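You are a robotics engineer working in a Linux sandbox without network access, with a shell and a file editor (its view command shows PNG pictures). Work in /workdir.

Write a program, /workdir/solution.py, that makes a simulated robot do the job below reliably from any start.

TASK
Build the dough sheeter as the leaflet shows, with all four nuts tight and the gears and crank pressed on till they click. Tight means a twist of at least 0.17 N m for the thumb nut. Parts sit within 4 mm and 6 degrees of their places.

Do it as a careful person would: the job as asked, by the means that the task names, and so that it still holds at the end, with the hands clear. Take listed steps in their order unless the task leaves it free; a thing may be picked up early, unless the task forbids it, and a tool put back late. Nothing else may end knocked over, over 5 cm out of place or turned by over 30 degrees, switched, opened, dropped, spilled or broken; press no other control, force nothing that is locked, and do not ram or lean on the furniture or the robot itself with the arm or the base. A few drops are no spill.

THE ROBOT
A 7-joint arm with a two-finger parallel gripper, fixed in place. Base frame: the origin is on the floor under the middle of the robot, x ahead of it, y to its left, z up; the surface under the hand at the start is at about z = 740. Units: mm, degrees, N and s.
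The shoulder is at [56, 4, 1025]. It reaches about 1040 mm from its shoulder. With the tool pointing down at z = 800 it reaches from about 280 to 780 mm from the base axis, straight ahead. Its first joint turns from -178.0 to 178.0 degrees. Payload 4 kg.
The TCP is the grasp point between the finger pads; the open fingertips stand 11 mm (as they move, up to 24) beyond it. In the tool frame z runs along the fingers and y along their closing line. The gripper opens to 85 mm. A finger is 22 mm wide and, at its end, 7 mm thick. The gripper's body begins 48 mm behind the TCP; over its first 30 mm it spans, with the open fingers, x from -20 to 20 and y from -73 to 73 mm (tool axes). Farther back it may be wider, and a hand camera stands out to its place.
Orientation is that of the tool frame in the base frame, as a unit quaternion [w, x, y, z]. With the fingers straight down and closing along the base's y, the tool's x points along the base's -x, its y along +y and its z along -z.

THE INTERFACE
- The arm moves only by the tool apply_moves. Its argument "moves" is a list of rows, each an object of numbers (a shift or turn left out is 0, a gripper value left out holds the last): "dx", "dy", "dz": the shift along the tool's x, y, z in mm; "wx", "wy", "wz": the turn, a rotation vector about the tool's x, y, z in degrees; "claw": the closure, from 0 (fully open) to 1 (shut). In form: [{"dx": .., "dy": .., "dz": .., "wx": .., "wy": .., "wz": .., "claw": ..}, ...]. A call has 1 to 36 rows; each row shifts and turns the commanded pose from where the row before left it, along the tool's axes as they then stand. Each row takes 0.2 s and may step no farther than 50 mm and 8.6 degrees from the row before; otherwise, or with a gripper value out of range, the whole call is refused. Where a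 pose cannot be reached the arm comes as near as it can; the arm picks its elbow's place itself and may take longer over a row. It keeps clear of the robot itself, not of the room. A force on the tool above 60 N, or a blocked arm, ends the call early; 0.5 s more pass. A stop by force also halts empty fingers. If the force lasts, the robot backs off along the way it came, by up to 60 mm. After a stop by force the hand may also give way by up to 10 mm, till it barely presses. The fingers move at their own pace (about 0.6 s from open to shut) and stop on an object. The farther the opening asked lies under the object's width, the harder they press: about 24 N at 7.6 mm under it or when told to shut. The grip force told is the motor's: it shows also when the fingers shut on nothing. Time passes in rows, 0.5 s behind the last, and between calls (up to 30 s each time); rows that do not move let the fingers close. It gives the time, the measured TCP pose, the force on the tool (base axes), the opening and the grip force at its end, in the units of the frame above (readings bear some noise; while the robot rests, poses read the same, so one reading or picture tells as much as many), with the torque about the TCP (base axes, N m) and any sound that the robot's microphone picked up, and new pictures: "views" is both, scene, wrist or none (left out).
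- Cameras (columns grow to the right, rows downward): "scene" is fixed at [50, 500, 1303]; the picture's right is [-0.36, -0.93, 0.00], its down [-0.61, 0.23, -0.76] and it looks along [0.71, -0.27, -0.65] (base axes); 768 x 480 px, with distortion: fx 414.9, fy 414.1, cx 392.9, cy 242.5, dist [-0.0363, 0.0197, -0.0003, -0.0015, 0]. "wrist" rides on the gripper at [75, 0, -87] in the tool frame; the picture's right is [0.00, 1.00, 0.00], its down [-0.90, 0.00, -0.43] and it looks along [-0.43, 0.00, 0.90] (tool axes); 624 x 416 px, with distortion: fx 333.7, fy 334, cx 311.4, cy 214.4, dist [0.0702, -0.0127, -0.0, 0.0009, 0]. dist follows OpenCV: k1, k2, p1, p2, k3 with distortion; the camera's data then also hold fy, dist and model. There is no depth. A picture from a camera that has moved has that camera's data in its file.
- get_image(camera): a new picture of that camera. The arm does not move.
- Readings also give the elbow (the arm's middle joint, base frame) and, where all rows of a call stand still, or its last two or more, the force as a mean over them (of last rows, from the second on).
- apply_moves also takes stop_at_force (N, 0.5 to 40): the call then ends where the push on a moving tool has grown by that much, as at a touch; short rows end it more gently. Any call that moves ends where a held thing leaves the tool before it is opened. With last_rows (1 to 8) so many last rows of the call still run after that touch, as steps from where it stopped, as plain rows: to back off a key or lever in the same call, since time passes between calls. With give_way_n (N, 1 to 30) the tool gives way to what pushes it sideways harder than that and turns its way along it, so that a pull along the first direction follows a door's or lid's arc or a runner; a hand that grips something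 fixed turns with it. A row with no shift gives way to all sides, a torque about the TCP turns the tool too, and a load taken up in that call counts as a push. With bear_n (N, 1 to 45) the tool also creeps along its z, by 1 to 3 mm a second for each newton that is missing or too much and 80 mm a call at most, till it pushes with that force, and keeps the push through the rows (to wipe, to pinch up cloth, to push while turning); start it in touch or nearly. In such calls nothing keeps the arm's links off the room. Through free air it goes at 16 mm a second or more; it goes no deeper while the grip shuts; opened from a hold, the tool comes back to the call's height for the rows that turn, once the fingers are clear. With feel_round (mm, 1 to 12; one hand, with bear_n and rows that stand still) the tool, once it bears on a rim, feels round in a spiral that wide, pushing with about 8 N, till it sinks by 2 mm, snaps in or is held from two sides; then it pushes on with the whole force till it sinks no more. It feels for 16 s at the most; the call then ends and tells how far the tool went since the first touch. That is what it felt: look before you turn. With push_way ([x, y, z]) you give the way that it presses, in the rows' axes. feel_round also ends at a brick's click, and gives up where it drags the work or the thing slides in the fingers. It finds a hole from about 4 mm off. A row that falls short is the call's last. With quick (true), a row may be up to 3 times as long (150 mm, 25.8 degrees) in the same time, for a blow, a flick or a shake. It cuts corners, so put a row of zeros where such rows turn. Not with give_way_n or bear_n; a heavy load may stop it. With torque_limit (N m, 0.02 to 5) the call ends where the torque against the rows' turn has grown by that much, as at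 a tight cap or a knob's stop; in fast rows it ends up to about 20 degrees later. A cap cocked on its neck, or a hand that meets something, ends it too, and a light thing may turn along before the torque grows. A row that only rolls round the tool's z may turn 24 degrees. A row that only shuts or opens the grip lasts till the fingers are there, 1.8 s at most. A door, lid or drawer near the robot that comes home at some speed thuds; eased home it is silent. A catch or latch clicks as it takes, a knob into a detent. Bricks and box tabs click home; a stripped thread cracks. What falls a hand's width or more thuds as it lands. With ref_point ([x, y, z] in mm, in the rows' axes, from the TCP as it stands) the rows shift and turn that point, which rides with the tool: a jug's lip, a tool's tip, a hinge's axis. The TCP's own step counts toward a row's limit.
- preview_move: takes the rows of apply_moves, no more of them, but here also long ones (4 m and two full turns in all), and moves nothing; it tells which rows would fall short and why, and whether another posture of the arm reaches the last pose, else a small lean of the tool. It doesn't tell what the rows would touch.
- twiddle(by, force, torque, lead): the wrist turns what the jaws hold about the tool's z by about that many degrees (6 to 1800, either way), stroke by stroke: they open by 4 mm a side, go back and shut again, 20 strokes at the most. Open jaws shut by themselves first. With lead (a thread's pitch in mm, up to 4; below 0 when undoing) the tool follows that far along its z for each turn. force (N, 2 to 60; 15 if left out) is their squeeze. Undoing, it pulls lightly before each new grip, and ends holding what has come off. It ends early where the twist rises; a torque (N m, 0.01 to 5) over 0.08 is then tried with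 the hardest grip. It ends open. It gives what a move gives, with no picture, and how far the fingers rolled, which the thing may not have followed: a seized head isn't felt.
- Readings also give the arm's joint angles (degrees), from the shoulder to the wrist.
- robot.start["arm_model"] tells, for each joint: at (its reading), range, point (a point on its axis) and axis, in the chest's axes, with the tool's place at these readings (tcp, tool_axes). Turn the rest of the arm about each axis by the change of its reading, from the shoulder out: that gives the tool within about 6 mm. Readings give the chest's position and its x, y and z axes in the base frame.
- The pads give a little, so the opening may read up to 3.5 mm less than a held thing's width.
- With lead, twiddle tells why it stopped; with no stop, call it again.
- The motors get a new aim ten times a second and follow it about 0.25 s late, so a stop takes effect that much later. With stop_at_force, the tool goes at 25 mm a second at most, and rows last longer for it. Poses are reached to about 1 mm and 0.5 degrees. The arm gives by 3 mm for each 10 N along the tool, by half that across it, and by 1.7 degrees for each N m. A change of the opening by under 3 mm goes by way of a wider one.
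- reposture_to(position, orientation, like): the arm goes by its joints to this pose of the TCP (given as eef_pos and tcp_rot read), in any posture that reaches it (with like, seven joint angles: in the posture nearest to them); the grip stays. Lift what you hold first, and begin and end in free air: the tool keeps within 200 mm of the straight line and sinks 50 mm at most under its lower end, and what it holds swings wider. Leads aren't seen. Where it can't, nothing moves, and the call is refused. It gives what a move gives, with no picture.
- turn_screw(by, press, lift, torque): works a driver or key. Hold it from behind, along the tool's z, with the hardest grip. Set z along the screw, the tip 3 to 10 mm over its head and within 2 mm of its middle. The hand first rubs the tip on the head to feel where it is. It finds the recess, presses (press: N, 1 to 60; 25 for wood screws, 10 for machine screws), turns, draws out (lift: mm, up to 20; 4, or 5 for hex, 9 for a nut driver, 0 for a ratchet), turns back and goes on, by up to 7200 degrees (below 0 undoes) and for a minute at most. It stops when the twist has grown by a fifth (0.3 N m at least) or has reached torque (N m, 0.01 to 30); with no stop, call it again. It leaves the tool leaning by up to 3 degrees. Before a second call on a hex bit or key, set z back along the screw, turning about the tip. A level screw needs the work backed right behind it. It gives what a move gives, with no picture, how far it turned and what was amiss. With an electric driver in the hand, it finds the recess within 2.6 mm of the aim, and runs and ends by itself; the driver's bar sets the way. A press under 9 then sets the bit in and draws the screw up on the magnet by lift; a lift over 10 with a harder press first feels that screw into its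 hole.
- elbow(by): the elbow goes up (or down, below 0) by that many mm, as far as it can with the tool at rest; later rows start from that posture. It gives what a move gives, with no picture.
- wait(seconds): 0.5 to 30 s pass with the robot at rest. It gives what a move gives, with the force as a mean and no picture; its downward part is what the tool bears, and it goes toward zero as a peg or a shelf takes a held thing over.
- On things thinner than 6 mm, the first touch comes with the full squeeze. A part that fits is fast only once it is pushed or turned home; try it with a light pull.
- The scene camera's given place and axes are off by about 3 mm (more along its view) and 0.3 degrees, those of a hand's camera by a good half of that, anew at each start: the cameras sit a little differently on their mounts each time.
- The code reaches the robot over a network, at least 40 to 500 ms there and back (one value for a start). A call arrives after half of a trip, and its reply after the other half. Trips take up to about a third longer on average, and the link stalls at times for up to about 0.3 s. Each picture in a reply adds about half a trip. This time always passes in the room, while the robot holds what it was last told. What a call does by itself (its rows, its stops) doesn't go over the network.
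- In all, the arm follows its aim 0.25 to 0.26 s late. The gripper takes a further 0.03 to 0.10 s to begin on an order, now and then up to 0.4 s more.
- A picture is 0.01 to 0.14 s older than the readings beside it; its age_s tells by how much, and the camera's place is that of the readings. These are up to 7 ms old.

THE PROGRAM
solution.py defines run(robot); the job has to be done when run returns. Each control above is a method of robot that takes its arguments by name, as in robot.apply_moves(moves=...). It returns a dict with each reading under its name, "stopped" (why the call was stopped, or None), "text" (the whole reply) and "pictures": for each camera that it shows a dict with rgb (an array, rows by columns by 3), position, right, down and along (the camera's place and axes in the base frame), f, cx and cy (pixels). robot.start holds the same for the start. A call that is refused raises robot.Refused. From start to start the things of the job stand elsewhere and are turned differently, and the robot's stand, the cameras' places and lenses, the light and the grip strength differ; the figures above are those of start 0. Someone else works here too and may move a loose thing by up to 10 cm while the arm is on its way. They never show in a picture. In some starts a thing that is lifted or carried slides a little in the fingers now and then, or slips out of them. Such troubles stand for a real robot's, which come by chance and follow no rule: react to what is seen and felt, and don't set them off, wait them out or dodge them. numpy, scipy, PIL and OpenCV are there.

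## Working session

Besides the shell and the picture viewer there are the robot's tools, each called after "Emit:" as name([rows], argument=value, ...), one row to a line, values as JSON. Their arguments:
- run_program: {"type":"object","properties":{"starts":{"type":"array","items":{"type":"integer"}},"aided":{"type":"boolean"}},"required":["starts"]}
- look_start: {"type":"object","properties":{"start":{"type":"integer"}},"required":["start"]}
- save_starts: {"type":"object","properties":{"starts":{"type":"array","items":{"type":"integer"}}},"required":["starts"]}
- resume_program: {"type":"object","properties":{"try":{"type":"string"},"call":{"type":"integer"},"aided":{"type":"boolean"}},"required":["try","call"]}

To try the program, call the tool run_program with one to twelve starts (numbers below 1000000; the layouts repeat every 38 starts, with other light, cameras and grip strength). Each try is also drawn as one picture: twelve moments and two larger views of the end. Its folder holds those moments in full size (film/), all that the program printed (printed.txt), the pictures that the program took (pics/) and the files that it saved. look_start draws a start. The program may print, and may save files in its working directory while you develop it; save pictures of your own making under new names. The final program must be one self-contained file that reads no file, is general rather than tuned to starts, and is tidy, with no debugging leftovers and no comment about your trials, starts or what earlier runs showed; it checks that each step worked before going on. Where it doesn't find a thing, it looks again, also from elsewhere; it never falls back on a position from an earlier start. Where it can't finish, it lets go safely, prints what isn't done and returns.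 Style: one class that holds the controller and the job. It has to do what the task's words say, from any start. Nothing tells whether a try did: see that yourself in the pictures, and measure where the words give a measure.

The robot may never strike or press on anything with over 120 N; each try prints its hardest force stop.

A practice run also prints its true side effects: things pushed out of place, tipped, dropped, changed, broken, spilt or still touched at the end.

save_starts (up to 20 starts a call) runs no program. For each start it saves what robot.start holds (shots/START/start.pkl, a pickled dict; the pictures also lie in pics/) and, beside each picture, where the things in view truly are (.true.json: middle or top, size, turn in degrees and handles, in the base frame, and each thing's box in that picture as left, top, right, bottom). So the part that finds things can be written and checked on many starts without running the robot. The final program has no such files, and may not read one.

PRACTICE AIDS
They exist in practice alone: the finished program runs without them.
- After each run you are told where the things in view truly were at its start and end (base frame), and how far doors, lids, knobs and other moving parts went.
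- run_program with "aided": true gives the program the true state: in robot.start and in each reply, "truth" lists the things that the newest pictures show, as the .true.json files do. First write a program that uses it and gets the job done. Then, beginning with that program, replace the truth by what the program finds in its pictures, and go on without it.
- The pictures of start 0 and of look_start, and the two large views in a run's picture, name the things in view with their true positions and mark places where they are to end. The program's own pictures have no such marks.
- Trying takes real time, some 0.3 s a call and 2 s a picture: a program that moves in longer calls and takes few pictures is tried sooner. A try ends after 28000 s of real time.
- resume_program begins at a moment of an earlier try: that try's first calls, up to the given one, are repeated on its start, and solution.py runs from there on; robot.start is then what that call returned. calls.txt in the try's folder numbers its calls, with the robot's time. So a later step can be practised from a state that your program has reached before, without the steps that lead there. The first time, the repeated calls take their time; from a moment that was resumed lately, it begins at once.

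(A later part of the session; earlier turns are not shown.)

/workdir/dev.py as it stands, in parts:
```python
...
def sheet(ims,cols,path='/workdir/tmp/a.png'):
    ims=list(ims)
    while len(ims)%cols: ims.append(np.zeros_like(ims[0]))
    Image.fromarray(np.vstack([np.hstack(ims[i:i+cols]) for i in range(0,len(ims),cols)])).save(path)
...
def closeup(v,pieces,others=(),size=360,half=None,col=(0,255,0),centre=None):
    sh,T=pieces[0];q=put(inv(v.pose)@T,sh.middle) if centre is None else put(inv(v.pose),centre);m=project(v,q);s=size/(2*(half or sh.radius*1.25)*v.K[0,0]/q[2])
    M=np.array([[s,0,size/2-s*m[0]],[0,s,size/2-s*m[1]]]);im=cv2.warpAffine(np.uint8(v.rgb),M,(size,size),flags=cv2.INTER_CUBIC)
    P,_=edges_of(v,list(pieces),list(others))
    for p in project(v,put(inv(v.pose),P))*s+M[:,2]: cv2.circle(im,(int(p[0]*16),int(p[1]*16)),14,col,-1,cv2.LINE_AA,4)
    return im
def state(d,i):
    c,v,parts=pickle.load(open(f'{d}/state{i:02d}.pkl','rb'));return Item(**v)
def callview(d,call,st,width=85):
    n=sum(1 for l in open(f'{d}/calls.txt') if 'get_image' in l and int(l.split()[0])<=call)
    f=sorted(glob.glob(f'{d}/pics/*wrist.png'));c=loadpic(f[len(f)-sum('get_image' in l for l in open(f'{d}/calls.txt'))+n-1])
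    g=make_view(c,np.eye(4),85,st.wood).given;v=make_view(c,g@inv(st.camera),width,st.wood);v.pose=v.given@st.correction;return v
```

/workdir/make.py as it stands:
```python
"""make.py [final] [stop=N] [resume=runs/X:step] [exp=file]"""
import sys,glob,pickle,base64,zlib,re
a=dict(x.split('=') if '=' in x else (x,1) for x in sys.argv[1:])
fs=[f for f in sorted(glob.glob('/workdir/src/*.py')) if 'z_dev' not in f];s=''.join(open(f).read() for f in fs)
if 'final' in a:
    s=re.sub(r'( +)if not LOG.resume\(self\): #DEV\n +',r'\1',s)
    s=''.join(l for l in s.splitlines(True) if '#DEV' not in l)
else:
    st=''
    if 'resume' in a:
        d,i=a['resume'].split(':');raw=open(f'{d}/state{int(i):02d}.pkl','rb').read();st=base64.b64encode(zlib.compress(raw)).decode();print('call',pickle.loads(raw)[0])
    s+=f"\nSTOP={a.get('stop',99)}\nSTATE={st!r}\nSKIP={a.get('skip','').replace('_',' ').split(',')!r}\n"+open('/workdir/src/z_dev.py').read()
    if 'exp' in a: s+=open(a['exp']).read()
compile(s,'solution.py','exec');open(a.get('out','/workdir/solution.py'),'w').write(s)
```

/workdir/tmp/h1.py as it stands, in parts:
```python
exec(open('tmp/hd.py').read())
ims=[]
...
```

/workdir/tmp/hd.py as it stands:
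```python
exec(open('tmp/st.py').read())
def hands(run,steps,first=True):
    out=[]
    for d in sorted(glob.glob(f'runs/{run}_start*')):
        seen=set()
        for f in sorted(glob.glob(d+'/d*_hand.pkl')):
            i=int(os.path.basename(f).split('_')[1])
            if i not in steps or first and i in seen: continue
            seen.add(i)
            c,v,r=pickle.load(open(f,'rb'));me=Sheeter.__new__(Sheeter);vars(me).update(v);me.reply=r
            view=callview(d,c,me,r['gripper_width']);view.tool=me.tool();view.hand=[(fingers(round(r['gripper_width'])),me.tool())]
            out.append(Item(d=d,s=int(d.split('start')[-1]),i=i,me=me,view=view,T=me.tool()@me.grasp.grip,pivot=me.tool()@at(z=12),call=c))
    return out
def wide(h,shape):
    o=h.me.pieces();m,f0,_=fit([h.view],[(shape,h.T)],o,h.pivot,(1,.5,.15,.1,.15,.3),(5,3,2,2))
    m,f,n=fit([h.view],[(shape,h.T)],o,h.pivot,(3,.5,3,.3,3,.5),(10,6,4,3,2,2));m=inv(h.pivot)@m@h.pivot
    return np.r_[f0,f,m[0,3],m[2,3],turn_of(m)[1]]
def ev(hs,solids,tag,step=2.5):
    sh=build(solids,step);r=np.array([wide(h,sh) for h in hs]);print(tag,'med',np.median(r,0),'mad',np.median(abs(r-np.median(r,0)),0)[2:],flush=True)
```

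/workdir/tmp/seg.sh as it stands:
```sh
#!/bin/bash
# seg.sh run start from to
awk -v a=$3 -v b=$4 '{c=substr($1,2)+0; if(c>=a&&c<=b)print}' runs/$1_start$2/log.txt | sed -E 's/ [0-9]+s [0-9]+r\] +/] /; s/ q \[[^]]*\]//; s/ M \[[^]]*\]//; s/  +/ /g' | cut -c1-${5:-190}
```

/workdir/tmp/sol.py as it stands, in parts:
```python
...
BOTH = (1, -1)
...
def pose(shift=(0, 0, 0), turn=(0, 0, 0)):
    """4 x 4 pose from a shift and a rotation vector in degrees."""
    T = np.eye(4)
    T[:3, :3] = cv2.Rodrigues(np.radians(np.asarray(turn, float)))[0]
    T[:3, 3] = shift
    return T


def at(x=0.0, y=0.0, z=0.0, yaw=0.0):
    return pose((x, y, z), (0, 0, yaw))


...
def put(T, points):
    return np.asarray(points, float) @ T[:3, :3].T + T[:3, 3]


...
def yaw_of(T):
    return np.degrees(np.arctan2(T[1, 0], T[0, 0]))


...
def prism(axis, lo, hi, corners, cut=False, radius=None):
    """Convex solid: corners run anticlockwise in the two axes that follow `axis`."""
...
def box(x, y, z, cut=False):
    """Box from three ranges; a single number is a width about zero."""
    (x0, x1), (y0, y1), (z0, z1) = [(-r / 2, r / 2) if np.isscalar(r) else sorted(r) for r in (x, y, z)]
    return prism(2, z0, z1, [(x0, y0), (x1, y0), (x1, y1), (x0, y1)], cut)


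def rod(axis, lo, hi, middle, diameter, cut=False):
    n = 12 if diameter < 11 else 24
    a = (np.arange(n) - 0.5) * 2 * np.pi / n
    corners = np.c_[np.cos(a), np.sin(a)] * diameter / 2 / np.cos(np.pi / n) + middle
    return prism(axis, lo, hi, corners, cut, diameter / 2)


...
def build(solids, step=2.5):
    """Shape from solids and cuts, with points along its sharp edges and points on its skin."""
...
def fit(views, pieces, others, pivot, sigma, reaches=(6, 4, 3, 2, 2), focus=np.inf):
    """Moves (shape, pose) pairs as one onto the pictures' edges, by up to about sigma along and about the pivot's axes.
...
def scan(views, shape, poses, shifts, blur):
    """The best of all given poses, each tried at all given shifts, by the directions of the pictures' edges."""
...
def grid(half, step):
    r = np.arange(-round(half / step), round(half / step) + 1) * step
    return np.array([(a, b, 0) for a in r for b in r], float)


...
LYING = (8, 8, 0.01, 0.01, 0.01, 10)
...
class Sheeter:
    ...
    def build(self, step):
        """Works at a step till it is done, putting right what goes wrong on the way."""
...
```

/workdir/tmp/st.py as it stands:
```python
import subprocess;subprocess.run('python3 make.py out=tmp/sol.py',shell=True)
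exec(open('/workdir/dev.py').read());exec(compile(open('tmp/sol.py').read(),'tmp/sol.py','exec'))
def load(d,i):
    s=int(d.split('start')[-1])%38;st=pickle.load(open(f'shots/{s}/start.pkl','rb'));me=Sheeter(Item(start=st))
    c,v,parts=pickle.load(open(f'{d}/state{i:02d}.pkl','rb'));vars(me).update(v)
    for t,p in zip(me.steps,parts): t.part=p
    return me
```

View /workdir/tmp/a.png

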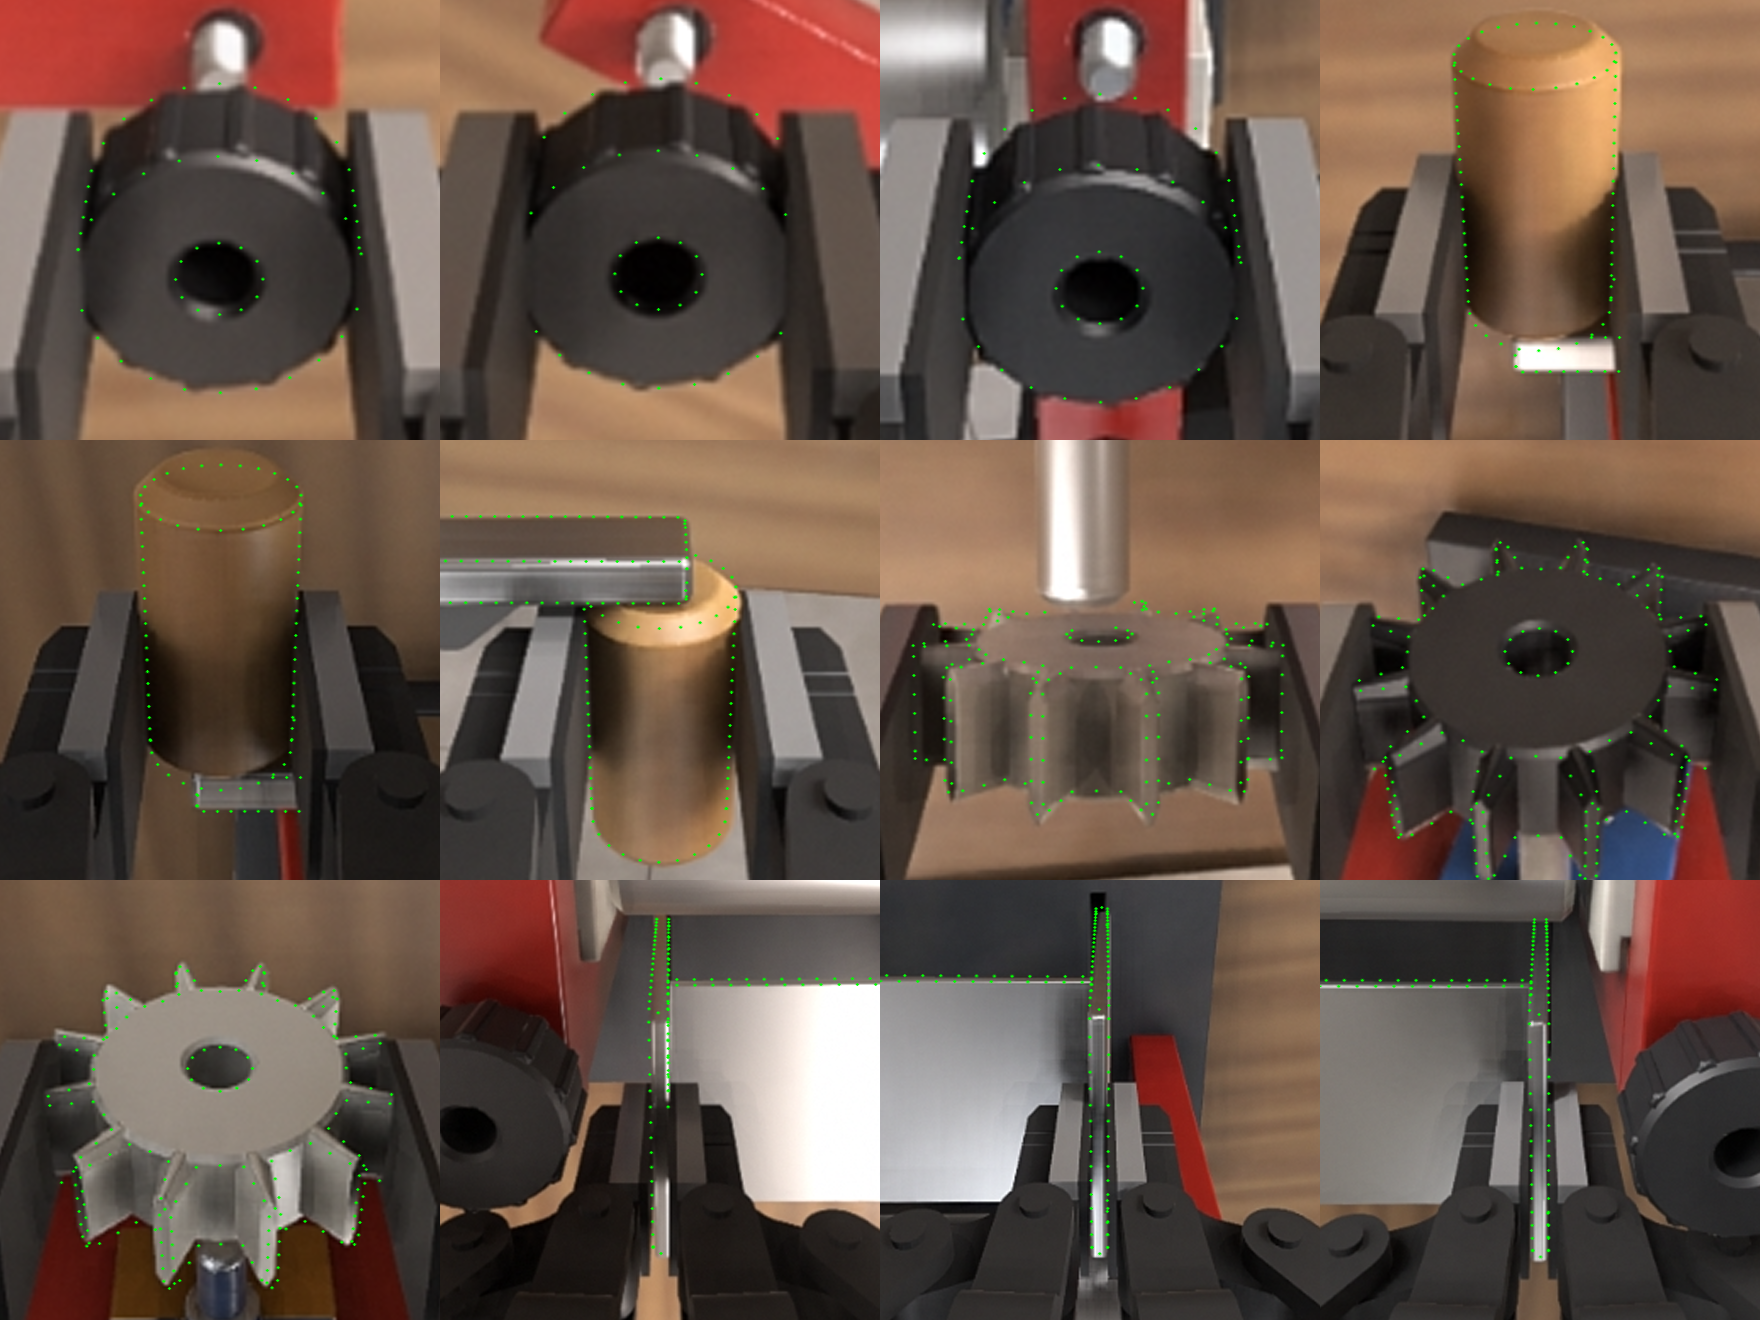

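```bash
cd /workdir; export OMP_NUM_THREADS=1; cat > tmp/h2.py <<'E'
exec(open('tmp/hd.py').read())
w=sys.argv[1]
if w=='a':
    hs=hands('017',(12,13,14,15))[::2]
    for D,lo,hi,hole in ((24.4,-3.5,8.5,7.4),(24,-3.5,8.5,7.4),(23.7,-3.5,8.5,7.4),(23.7,-3.5,8.2,7.4),(23.7,-3.5,8.2,7.8),(23.7,-3,8.2,7.4),(23.7,-4,8.2,7.4),(24,-3,8,7.4),(23.4,-3.5,8.2,7.4)):
        ev(hs,[rod(2,lo,hi,(0,0),D),rod(2,-8.5,lo,(0,0),14),rod(2,-8.5,8.5,(0,0),hole,True)],(D,lo,hi,hole))
    hs=[h for h in hands('017',(19,))]
    for top,th,dw,w,pl in ((28.8,3.8,63.2,63.6,3.8),(27,3,63.2,63.6,3.8),(26.5,3,63.6,63.6,3.8),(26,3,63.6,63.6,3.8),(27,3,62,63.6,3.8),(26,3,62,63.6,3.8),(25,3,63.6,63.6,3.8),(26,2,63.6,63.6,3.8),(26,4,63.6,63.6,3.8),(26,3,63.6,63.6,3.2)):
        ev(hs,[box((s*(60-pl/2), s*(60+pl/2)), w, 90) for s in BOTH] + [box(120-pl, dw, (top-th, top))],(top,th,dw,w,pl),4)
else:
    hs=hands('017',(18,))
    base=[rod(0, -7.5, 7.5, (0, 0), 20), rod(0, 7.5, 14.7, (0, 0), 17), box((8.5, 14.7), (0, 61.5), 13), rod(0, -7.5, 7.5, (0, 0), 9, True)]
    for a,b,D,e in ((16,56,21,0),(17,56,22,0),(18,56,22,2.5),(18,57,22,2.5),(18,56,21.6,2.5),(19,57,22,3),(18,57,22,3),(17,57,22,2),(18,58,22,2)):
        ev(hs,base+[rod(0,a,b,(58,0),D)]+([rod(0,a-e,b+e,(58,0),D-2*e-1)] if e else []),(a,b,D,e),2)
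    hs=[h for h in hands('017',(16,17))]
    for W,R,tip,root,tw,bore in ((7.5,35,24.9,2,.7,9),(7.5,34.6,24.9,2,.4,9),(7.5,35,24.7,2,.4,9),(7.3,35,24.9,2,.4,9.6),(7.5,35,24.9,1.6,.4,9.6),(7.5,34.6,24.6,2,.5,9.4),(7.2,34.6,24.7,1.8,.5,9.4)):
        tooth = np.array([(16.5, -root, 0), (tip, -tw, 0), (tip, tw, 0), (16.5, root, 0)])
        ev(hs,[rod(0, -W, W, (0, 0), R), rod(0, -W, W, (0, 0), bore, True)]+ [prism(0, -W, W, put(at(yaw=a), tooth)[:, :2]) for a in range(15, 360, 30)],(W,R,tip,root,tw,bore))
E
python3 tmp/h2.py a > tmp/o1 2>&1 & python3 tmp/h2.py b > tmp/o2 2>&1; wait; cat tmp/o1 tmp/o2
```

```text
(24.4, -3.5, 8.5, 7.4) med [ 0.49  0.56 -1.32  1.94 -0.57] mad [0.2  0.22 0.25]
(24, -3.5, 8.5, 7.4) med [ 0.52  0.55 -0.71  0.81 -0.71] mad [0.23 0.22 0.55]
(23.7, -3.5, 8.5, 7.4) med [ 0.52  0.55 -0.35  0.    0.6 ] mad [0.35 0.3  1.37]
(23.7, -3.5, 8.2, 7.4) med [ 0.51  0.57 -0.   -0.33 -0.98] mad [0.24 0.2  0.77]
(23.7, -3.5, 8.2, 7.8) med [ 0.51  0.57 -0.   -0.33 -0.98] mad [0.24 0.2  0.77]
(23.7, -3, 8.2, 7.4) med [ 0.5   0.54  0.5  -0.82 -0.71] mad [0.3  0.22 0.62]
(23.7, -4, 8.2, 7.4) med [ 0.49  0.56 -0.24  0.04 -1.35] mad [0.37 0.25 0.85]
(24, -3, 8, 7.4) med [ 0.55  0.57  0.13 -0.34 -0.53] mad [0.16 0.18 0.34]
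(23.4, -3.5, 8.2, 7.4) med [ 0.49  0.56  0.48 -1.06 -0.95] mad [0.48 0.29 0.95]
(28.8, 3.8, 63.2, 63.6, 3.8) med [ 0.47  0.63 -1.61  4.14 -0.19] mad [0.74 0.49 0.51]
(27, 3, 63.2, 63.6, 3.8) med [ 0.55  0.67 -1.56  1.97 -0.65] mad [0.6  0.61 0.22]
(26.5, 3, 63.6, 63.6, 3.8) med [ 0.56  0.67 -1.75  1.74 -0.39] mad [0.38 0.49 0.08]
(26, 3, 63.6, 63.6, 3.8) med [ 0.59  0.67 -1.77  1.31 -0.35] mad [0.4  0.49 0.08]
(27, 3, 62, 63.6, 3.8) med [ 0.5   0.57 -0.92  1.48 -0.58] mad [0.42 0.34 0.17]
(26, 3, 62, 63.6, 3.8) med [ 0.53  0.56 -0.93  0.85 -1.07] mad [0.59 0.54 0.89]
(25, 3, 63.6, 63.6, 3.8) med [ 0.6   0.66 -1.84  0.6  -0.37] mad [0.47 0.35 0.06]
(26, 2, 63.6, 63.6, 3.8) med [ 0.5   0.6  -1.94  1.3  -0.24] mad [0.27 0.31 0.17]
(26, 4, 63.6, 63.6, 3.8) med [ 0.52  0.67 -1.96  1.38 -0.33] mad [0.28 0.44 0.07]
(26, 3, 63.6, 63.6, 3.2) med [ 0.54  0.64 -1.53  1.22 -0.31] mad [0.33 0.31 0.1 ]
(16, 56, 21, 0) med [ 0.38  0.53  2.08 -3.53  3.05] mad [0.62 0.52 0.42]
(17, 56, 22, 0) med [ 0.51  0.53  0.56 -0.48  0.33] mad [0.62 0.21 0.66]
(18, 56, 22, 2.5) med [ 0.52  0.54  0.44 -0.59  0.25] mad [0.46 0.24 0.59]
(18, 57, 22, 2.5) med [ 0.51  0.56 -0.72  0.25  1.37] mad [0.75 0.25 0.82]
(18, 56, 21.6, 2.5) med [ 0.5   0.55  1.04 -1.69  1.39] mad [0.47 0.33 0.53]
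(19, 57, 22, 3) med [ 0.49  0.53 -0.82  0.26  1.35] mad [0.72 0.28 0.53]
(18, 57, 22, 3) med [ 0.48  0.53 -1.09  0.35  1.35] mad [0.62 0.21 0.06]
(17, 57, 22, 2) med [ 0.48  0.49 -0.28  0.24  0.44] mad [0.25 0.29 1.06]
(18, 58, 22, 2) med [ 0.42  0.51 -1.38  0.59  1.76] mad [1.34 0.6  1.04]
(7.5, 35, 24.9, 2, 0.7, 9) med [ 0.43  0.48 -1.3   0.61  0.86] mad [0.3  0.45 0.32]
(7.5, 34.6, 24.9, 2, 0.4, 9) med [ 0.41  0.45 -0.92  0.19  0.07] mad [0.39 0.29 0.58]
(7.5, 35, 24.7, 2, 0.4, 9) med [ 0.41  0.45 -0.85  0.    0.37] mad [0.71 0.3  0.64]
(7.3, 35, 24.9, 2, 0.4, 9.6) med [ 0.42  0.44 -0.66 -0.25  0.03] mad [0.51 0.61 0.74]
(7.5, 35, 24.9, 1.6, 0.4, 9.6) med [ 0.44  0.45 -0.83  0.   -0.53] mad [0.57 0.58 0.6 ]
(7.5, 34.6, 24.6, 2, 0.5, 9.4) med [ 0.42  0.44 -0.83 -0.16 -0.17] mad [0.47 0.42 0.99]
(7.2, 34.6, 24.7, 1.8, 0.5, 9.4) med [ 0.41  0.44 -0.04 -1.07  0.09] mad [0.57 0.63 0.64]
```

```bash
cd /workdir; export OMP_NUM_THREADS=1; cat > tmp/br2.py <<'E'
exec(open('tmp/st.py').read())
sh=build([box((s*58.1, s*61.9), 63.6, 90) for s in BOTH] + [box(116.2, 63.6, (23, 26))],2.5)
ims=[]
for s,calls in ((37,(599,601)),(36,(691,693))):
    d=f'runs/017_start{s}';st=state(d,19)
    vs=[callview(d,c,st) for c in calls]
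    T0=at(411,-312,785) if s==37 else at(378,-207,785)
    T,sc=scan(vs,sh,[T0@at(yaw=a) for a in range(0,180,3)],grid(12,2),2)
    m,f,n=fit(vs,[(sh,T)],[],pose(T[:3,3]),LYING);T=m@T;print(f,T[:3,3],yaw_of(T))
    for v in vs: ims.append(closeup(v,[(sh,T)],[],size=800,half=85))
sheet(ims,2)
E
python3 tmp/br2.py
```

```text
0.5941559139004101 [ 414.4  -314.19  785.  ] 157.00303360086335
0.7079330001443613 [ 378.1  -207.24  785.  ] 67.66567804466482
```

View /workdir/tmp/a.png

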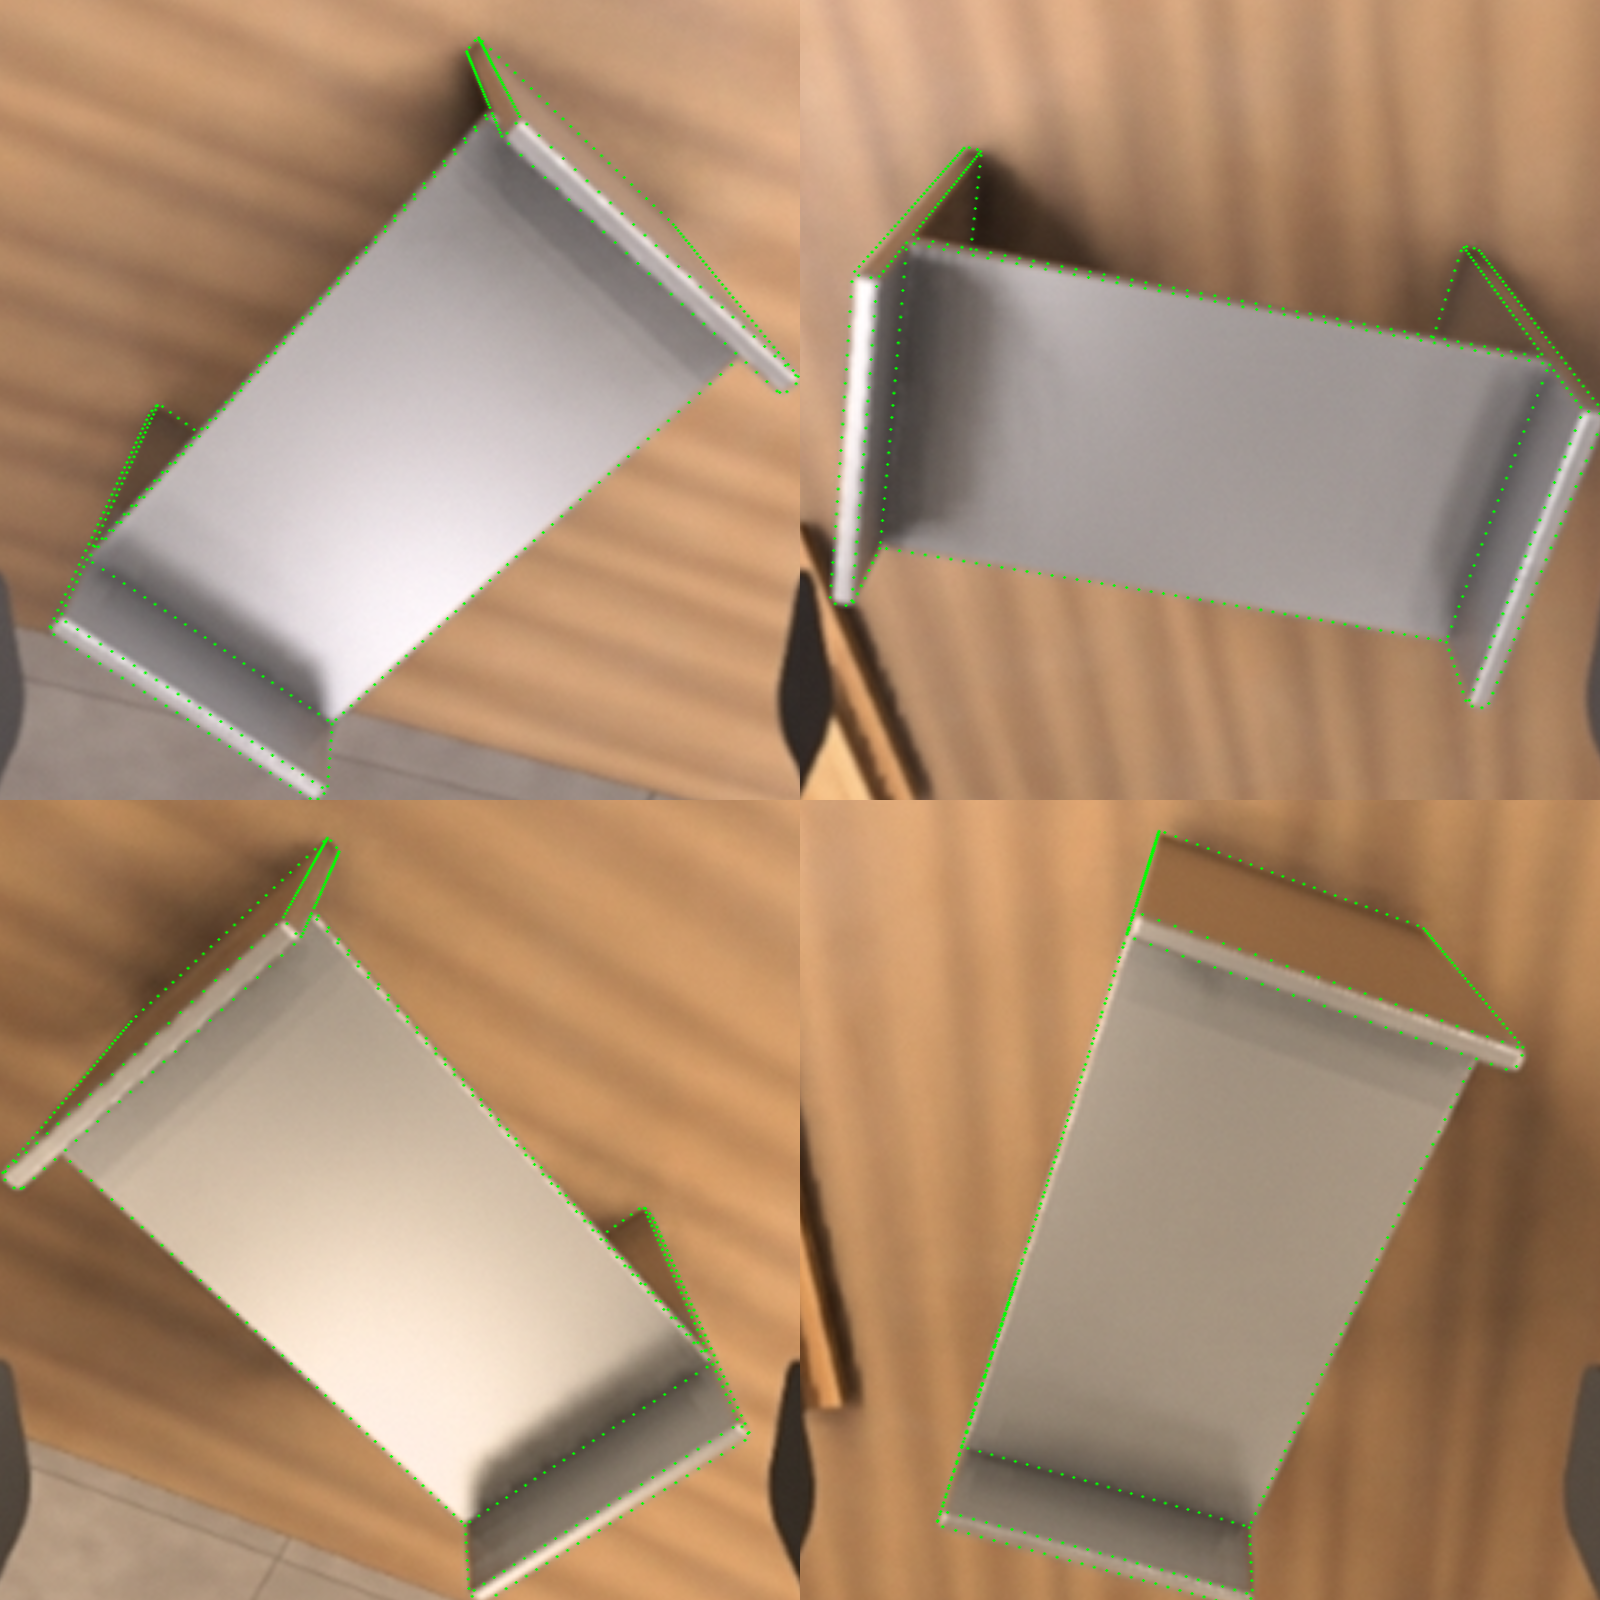

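```bash
cd /workdir; tmp/seg.sh 017 26 520 545 200 | grep -v "wide\|host"; echo; tmp/seg.sh 017 26 98 135 170 | grep -v "wide\|host\|found$" | head -40
```

```text
[520] mv 1 w56 [556.4 96.8 853.7] e [ 0.5 1.1 -1.2] 0.6 F [0.2, 0.0, 0.0] w 55.3 
[521] mv 9 [556.2 96. 949.8] e [ 1. 0. -0.1] 0.5 F [0.9, -0.5, -0.1] w 55.3 
[522] mv 1 w85 [556.2 96. 949.5] e [ 1. 0. -0.4] 0.5 F [0.0, 0.2, 0.7] w 85.2 
[523] mv 23 w85 [ 530.7 19. 1018.8] e [ 0.8 0.4 -1.1] 0.5 F [0.2, 0.2, -0.5] w 85.2 
[525] mv 20 w85 [ 619.8 90.8 1018.2] e [ 0.9 -0.3 -1.7] 0.4 F [0.5, 0.3, -0.7] w 85.2 
[527] mv 20 w85 [ 512.7 132.3 1018.7] e [ 1. 0.4 -1.2] 0.5 F [-0.4, -0.1, 0.8] w 85.2 
[528] base [ 1.33 -0.17] 1.04 found 0.24 of 3407
[528] base [ 8.74 -1.39] 1.12 found 0.60 of 3434
[529] elbow [-1.8, 26.6, -28.4, 80.4, 12.6, 76.5, 101.8] [248.2, -13.3, 1402.4]
[531] mv 43 w85 [395. -53.8 873.1] e [-0.9 -0.1 -1.4] 0.5 F [-0.6, 0.5, 1.0] w 85.2 
[532] again white gear [-0.41 -0.16] -0.44 found 0.62 0.62 of 176
[532] grasp white gear [ -15.26 330.17 60.94 9.79 -2.04 -101.76] opening 64.6 [ 2.93 0. 16.64]
[533] mv 5 w65 [399.5 -45.3 816.8] e [-0.4 -0.3 -1.6] 0.5 F [-0.6, -0.2, 0.0] w 64.5 
[534] mv 1 [399.4 -45. 818.4] e [-0.5 0. 0. ] 0.4 F [0.4, 0.2, -0.9] w 64.5 
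[535] mv 8 stop=10 [402.2 -38.1 781.9] e [-0.6 1. 1. ] 0.4 F [-0.7, -0.1, 0.1] w 64.5 
[536] mv 1 w0 [402.3 -38.1 782.4] e [-0.5 1. 1.5] 0.4 F [0.5, 0.3, -0.1] w 47.1 
[537] mv 4 [403.3 -37.9 827.5] e [0.5 1.2 1.6] 0.4 F [-0.4, 0.7, 0.2] w 47.1 
[537] TROUBLE there is no free way
[539] mv 37 [435.5 338. 824. ] e [1.8 0.6 1.6] 0.4 F [0.0, 0.2, -0.2] w 47.1 
[540] mv 4 [435.3 338. 795.6] e [1.6 0.6 1.2] 0.4 F [0.4, 0.3, 0.2] w 47.1 
[541] mv 12 stop=4 [435.8 338.5 782.4] e [2.1 1.1 6. ] 0.4 F [-0.1, -0.1, 0.5] w 47.1 stopped in row 12: FORCE; 
[542] mv 1 w58 [435.4 338.2 782.2] e [-0.4 -0.3 -0.2] 0.1 F [-0.1, -0.5, 0.0] w 57.6 
[543] mv 9 [447.6 348.6 875.7] e [-0.7 -0.4 -0.3] 0.1 F [0.3, 0.0, -0.2] w 57.6 
[544] mv 1 w85 [447.6 348.5 875.6] e [-0.7 -0.5 -0.4] 0.1 F [0.6, 0.4, 0.2] w 85.2 
[545] mv 31 w85 [ 539.2 16. 1017.6] e [ 0.6 -1.3 -2.3] 0.4 F [1.2, 0.6, -0.2] w 85.2 

[98] mv 22 stop=7 [514.4 103.7 818.6] e [-0.5 0. 15.9] 0.4 F [-0.9, 1.1, 0.0] w 25.9 stopped in row 15: FORCE; 
[98] seated 10.17672199080406 [-0.45 -0.17 10.18]
[99] mv 1 w33 [514.6 103.6 818.8] e [ 0.2 -0.1 0.2] 0.5 F [-0.2, 0.0, 0.0] w 32.9 
[100] mv 9 [514.3 104.3 914.1] e [-0.5 0.2 0.5] 0.5 F [-0.4, 0.7, 0.9] w 32.9 
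[101] mv 1 w85 [514.4 104.2 914. ] e [-0.4 0.1 0.4] 0.5 F [0.6, -0.3, -0.5] w 85.2 
[102] base [-0.25 -0.18] 0.09 found 0.61 of 532
[102] check bronze bearing 0.0 found 0.00 0.00 of 0
[102] check bronze bearing 11.8 found 0.09 0.09 of 15
[103] mv 20 w85 [468. 116.7 962.3] e [ 0.6 -0.3 -0.1] 0.2 F [0.8, 0.0, -0.9] w 85.2 
[104] base [0.16 0.25] -0.17 found 0.67 of 1342
[104] check bronze bearing -0.9 found 0.81 0.81 of 128
[104] STEP 3 bronze bearing
[105] mv 35 w85 [392.7 332.2 866. ] e [1.5 0.1 0.6] 0.1 F [0.4, 0.4, 0.4] w 85.2 
[106] again bronze bearing [ 0.05 -0.44] -0.35 found 0.71 0.71 of 145
[106] grasp bronze bearing [ 45.04 468.91 55.13 0. 0. -77.43] opening 41.8 [ 0. 0. 20.43]
[107] mv 6 w42 [392. 332.3 793.5] e [0.8 0.6 1.1] 0.1 F [0.6, 1.0, -0.4] w 42.4 
[108] mv 5 stop=10 [392.2 331.4 772.1] e [ 1. -0.3 1.7] 0.2 F [-0.3, 0.5, -0.3] w 42.4 
[109] mv 1 w0 [392.3 331.5 772.3] e [ 1.1 -0.2 1.9] 0.0 F [-0.8, 0.2, 0.4] w 26.1 
[110] mv 4 [392. 331.1 816.2] e [ 0.8 -0.6 0.8] 0.1 F [0.3, 0.2, -0.9] w 26.1 
[111] mv 30 [633.4 144.7 955.1] e [-42.6 70.2 30.2] 21.1 F [-0.7, 0.5, 0.8] w 0.2 heard: thud | stopped in row 22: the held thing left the tool; the commanded pose is now
[111] TROUBLE the bronze bearing slipped out
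[112] mv 11 w85 [619. 215.7 978.4] e [ 0.5 -1.2 -0.1] 0.4 F [-0.4, -0.2, -0.5] w 85.1 
[114] mv 23 w85 [654.5 71.5 978.8] e [ 0.1 -1. 0.3] 0.1 F [0.0, 0.2, -0.4] w 85.1 
[115] found bronze bearing:[419. 133. 750.]:[-0. -0. 1.]:0.70
[116] mv 17 w85 [436.5 117.5 871. ] e [-0. -0.1 1.4] 0.5 F [-0.6, -0.4, 0.7] w 85.1 
[118] mv 20 w85 [421.8 155.9 870.1] e [-0.8 0.5 0.5] 0.5 F [-0.3, -0.8, -0.5] w 85.1 
[119] found bronze bearing:[418. 132. 750.]:[ 0. -0. 1.]:0.73
[120] mv 12 w85 [418.4 132.3 867. ] e [-0. 0.1 1.6] 0.3 F [0.9, -0.1, -0.9] w 85.1 
[121] again bronze bearing [-0.05 0.01] -0.26 found 0.76 0.76 of 145
[121] grasp bronze bearing [ 20.27 382.12 55.13 0. -0. 8.21] opening 41.8 [ 0. 0. 20.43]
[122] mv 6 w42 [417.2 132. 793. ] e [-1.2 -0.3 0.6] 0.3 F [0.2, -0.2, -0.1] w 42.5 
[123] mv 5 stop=10 [418.4 131.3 770.9] e [ 0. -1. 0.5] 0.3 F [0.2, 0.2, -0.6] w 42.5 
[124] mv 1 w0 [418.5 131.5 771.2] e [ 0.1 -0.8 0.8] 0.4 F [0.5, 1.3, 0.8] w 25.7 
[125] mv 4 [418.6 132.4 814.8] e [ 0.2 0.1 -0.6] 0.3 F [-0.5, 0.1, 0.1] w 25.7 
[126] mv 22 [675.3 73.3 923.4] e [-0.5 0.1 -0.4] 0.6 F [0.0, 0.7, -0.5] w 25.7 
[127] in hand [ 0.75 -0.11 0.1 ] [-0.01 -0.02 0.38] found 0.63
[127] base [-1.13 0.35] -0.01 found 0.64 of 520
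[128] mv 3 stop=10 [674.5 71.4 910.8] e [-0.1 -1.3 -0.1] 0.6 F [0.1, 0.7, -1.7] w 25.7 
[129] mv 1 [673.6 71.8 911.5] e [-1. -0.9 0.6] 0.3 F [-0.1, -0.1, -1.5] w 25.7 
[130] mv 1 [674.2 73.3 910.7] e [-0.4 0.6 -0.2] 0.3 F [0.9, 1.2, -0.6] w 25.7 
```

```bash
cd /workdir; for s in 15 26 31 36 37; do echo == $s; awk '/STEP 19/,0' runs/017_start$s/log.txt | grep -E "TROUBLE|thud|found feed" | cut -c1-110 | sed -E 's/ [0-9]+s [0-9]+r\] +/] /' | tr '\n' ';' | cut -c1-900; echo; done; grep -h -B4 "does not get there" runs/017_start*/log.txt | cut -c1-220 | head -12
```

```text
== 15
[552] TROUBLE stuck;[559] TROUBLE stuck;[568] TROUBLE stuck;[577] TROUBLE stuck;[577] TROUBLE the feed bridge does not go in;[599] TROUBLE slid;[608] TROUBLE stuck;[618] TROUBLE stuck;[626] TROUBLE stuck;[636] TROUBLE stuck;[636] TROUBLE the feed bridge does not go in;[660] TROUBLE slid;[660] TROUBLE the feed bridge has slid too far in the fingers;[683] TROUBLE slid;[683] TROUBLE the feed bridge has slid too far in the fingers;[706] TROUBLE slid;[706] TROUBLE the feed bridge has slid too far in the fingers;[729] TROUBLE slid;[729] TROUBLE the feed bridge has slid too far in the fingers;

== 26
[661] TROUBLE slid;[661] TROUBLE the feed bridge has slid too far in the fingers;[681] TROUBLE slid;[681] TROUBLE the feed bridge has slid too far in the fingers;[702] TROUBLE slid;[702] TROUBLE the feed bridge has slid too far in the fingers;[721] TROUBLE the feed bridge slipped out;[767] TROUBLE no feed bridge is in sight;[813] TROUBLE no feed bridge is in sight;[859] TROUBLE no feed bridge is in sight;[905] TROUBLE no feed bridge is in sight;

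== 31
[552] TROUBLE slid;[564] TROUBLE stuck;[575] TROUBLE stuck;[587] TROUBLE stuck;[598] TROUBLE stuck;[598] TROUBLE the feed bridge does not go in;[612] TROUBLE the feed bridge is not where it was;[616] found feed bridge:[678. -54. 785.]:[-0. -0.  1.]:0.58;[620] found feed bridge:[678. -55. 785.]:[0. 0. 1.]:0.50;[628] TROUBLE slid;[637] TROUBLE the arm does not get there;[651] TROUBLE the feed bridge is not where it was;[655] found feed bridge:[ 673. -319.  785.]:[ 0.  0. -1.]:0.48;[659] found feed bridge:[ 673. -319.  785.]:[ 0.  0. -1.]:0.48;[687] found feed bridge:[-73. 445. 772.]:[ 0.  1. -0.]:0.30;[691] found feed bridge:[-73. 445. 772.]:[ 0.  1. -0.]:0.30;[714] TROUBLE no feed bridge is in sight;[762] TROUBLE no feed bridge is in sight;[810] TROUBLE no feed bridge is in sight;[858] TROUBLE no feed bridge is in sight;

== 36
[689] found feed bridge:[ 379. -207.  785.]:[0. 0. 1.]:0.71;[693] found feed bridge:[ 378. -207.  785.]:[0. 0. 1.]:0.63;[702] TROUBLE slid;[711] TROUBLE the arm does not get there;[726] TROUBLE the feed bridge is not where it was;[772] TROUBLE no feed bridge is in sight;[776] found feed bridge:[ 411. -225.  772.]:[-0.  1. -0.]:0.34;[781] found feed bridge:[ 411. -225.  772.]:[-0.  1. -0.]:0.34;[827] TROUBLE no feed bridge is in sight;[873] TROUBLE no feed bridge is in sight;[919] TROUBLE no feed bridge is in sight;

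== 37
[593] TROUBLE the feed bridge is not where it was;[597] found feed bridge:[ 415. -314.  785.]:[ 0. -0.  1.]:0.42;[601] found feed bridge:[ 411. -312.  785.]:[ 0. -0.  1.]:0.30;[629] found feed bridge:[ 411. -313.  785.]:[ 0. -0.  1.]:0.33;[634] found feed bridge:[ 418. -315.  785.]:[0. 0. 1.]:0.40;[657] TROUBLE no feed bridge is in sight;[661] found feed bridge:[ 411. -312.  785.]:[ 0. -0.  1.]:0.30;[665] found feed bridge:[ 415. -314.  785.]:[ 0. -0.  1.]:0.43;[675] TROUBLE the base is not where it was;[695] TROUBLE slid;[695] TROUBLE the feed bridge has slid too far in the fingers;[713] TROUBLE the feed bridge slipped out;[717] found feed bridge:[ 430. -379.  785.]:[-0.  0.  1.]:0.66;[721] found feed bridge:[ 430. -379.  785.]:[-0. -0.  1.]:0.59;[730] TROUBLE slid;[739] TROUBLE the arm does not get there;[753] TROUBLE the feed bridge is not where it was;[799] TROUBLE no feed bridge is 

[634 1903s 3550r] reposture [44.6, 18.9, -0.8, 74.4, 0.4, 86.7, -87.3]
[635 1907s 3559r]    mv 17   [412.6 218.8 866.3] e [-7.8  8.8  2.6] 2.4 F [-14.6, 11.5, 5.0] M [-0.02, -0.19, 0.56] w 4.3 q [5, 114, 28, 40, -107] 
[636 1910s 3565r]    mv 9   [ 422.1  212.6 1077.5] e [ 9.5 -6.2 -2.5] 1.9 F [1.1, -0.5, -1.5] M [-0.05, 0.13, 0.02] w 3.9 q [2, 90, 20, 77, -90] 
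[637 1912s 3568r] reposture [44.0, 19.1, -1.2, 74.2, 0.2, 86.8, -86.2]
[637 1912s 3568r] TROUBLE the arm does not get there
--
[708 2156s 3520r] reposture [33.9, 19.0, 0.9, 74.2, -0.3, 86.9, -89.5]
[709 2160s 3527r]    mv 18   [529.5 189.1 863.5] e [-2.5 14.3  2.2] 0.7 F [-2.9, 17.7, 4.3] M [-0.05, 0.07, -0.37] w 5.8 q [7, 93, 21, 52, -105] 
[710 2163s 3535r]    mv 9   [ 533.1  177.5 1077.4] e [  3.6 -11.6  -2.6] 0.6 F [0.5, -0.2, -1.1] M [0.11, -0.08, -0.03] w 3.8 q [7, 71, 18, 84, -92] 
[711 2165s 3537r] reposture [33.9, 18.9, 1.3, 74.3, -0.5, 86.9, -89.3]
[711 2165s 3537r] TROUBLE the arm does not get there
--
```

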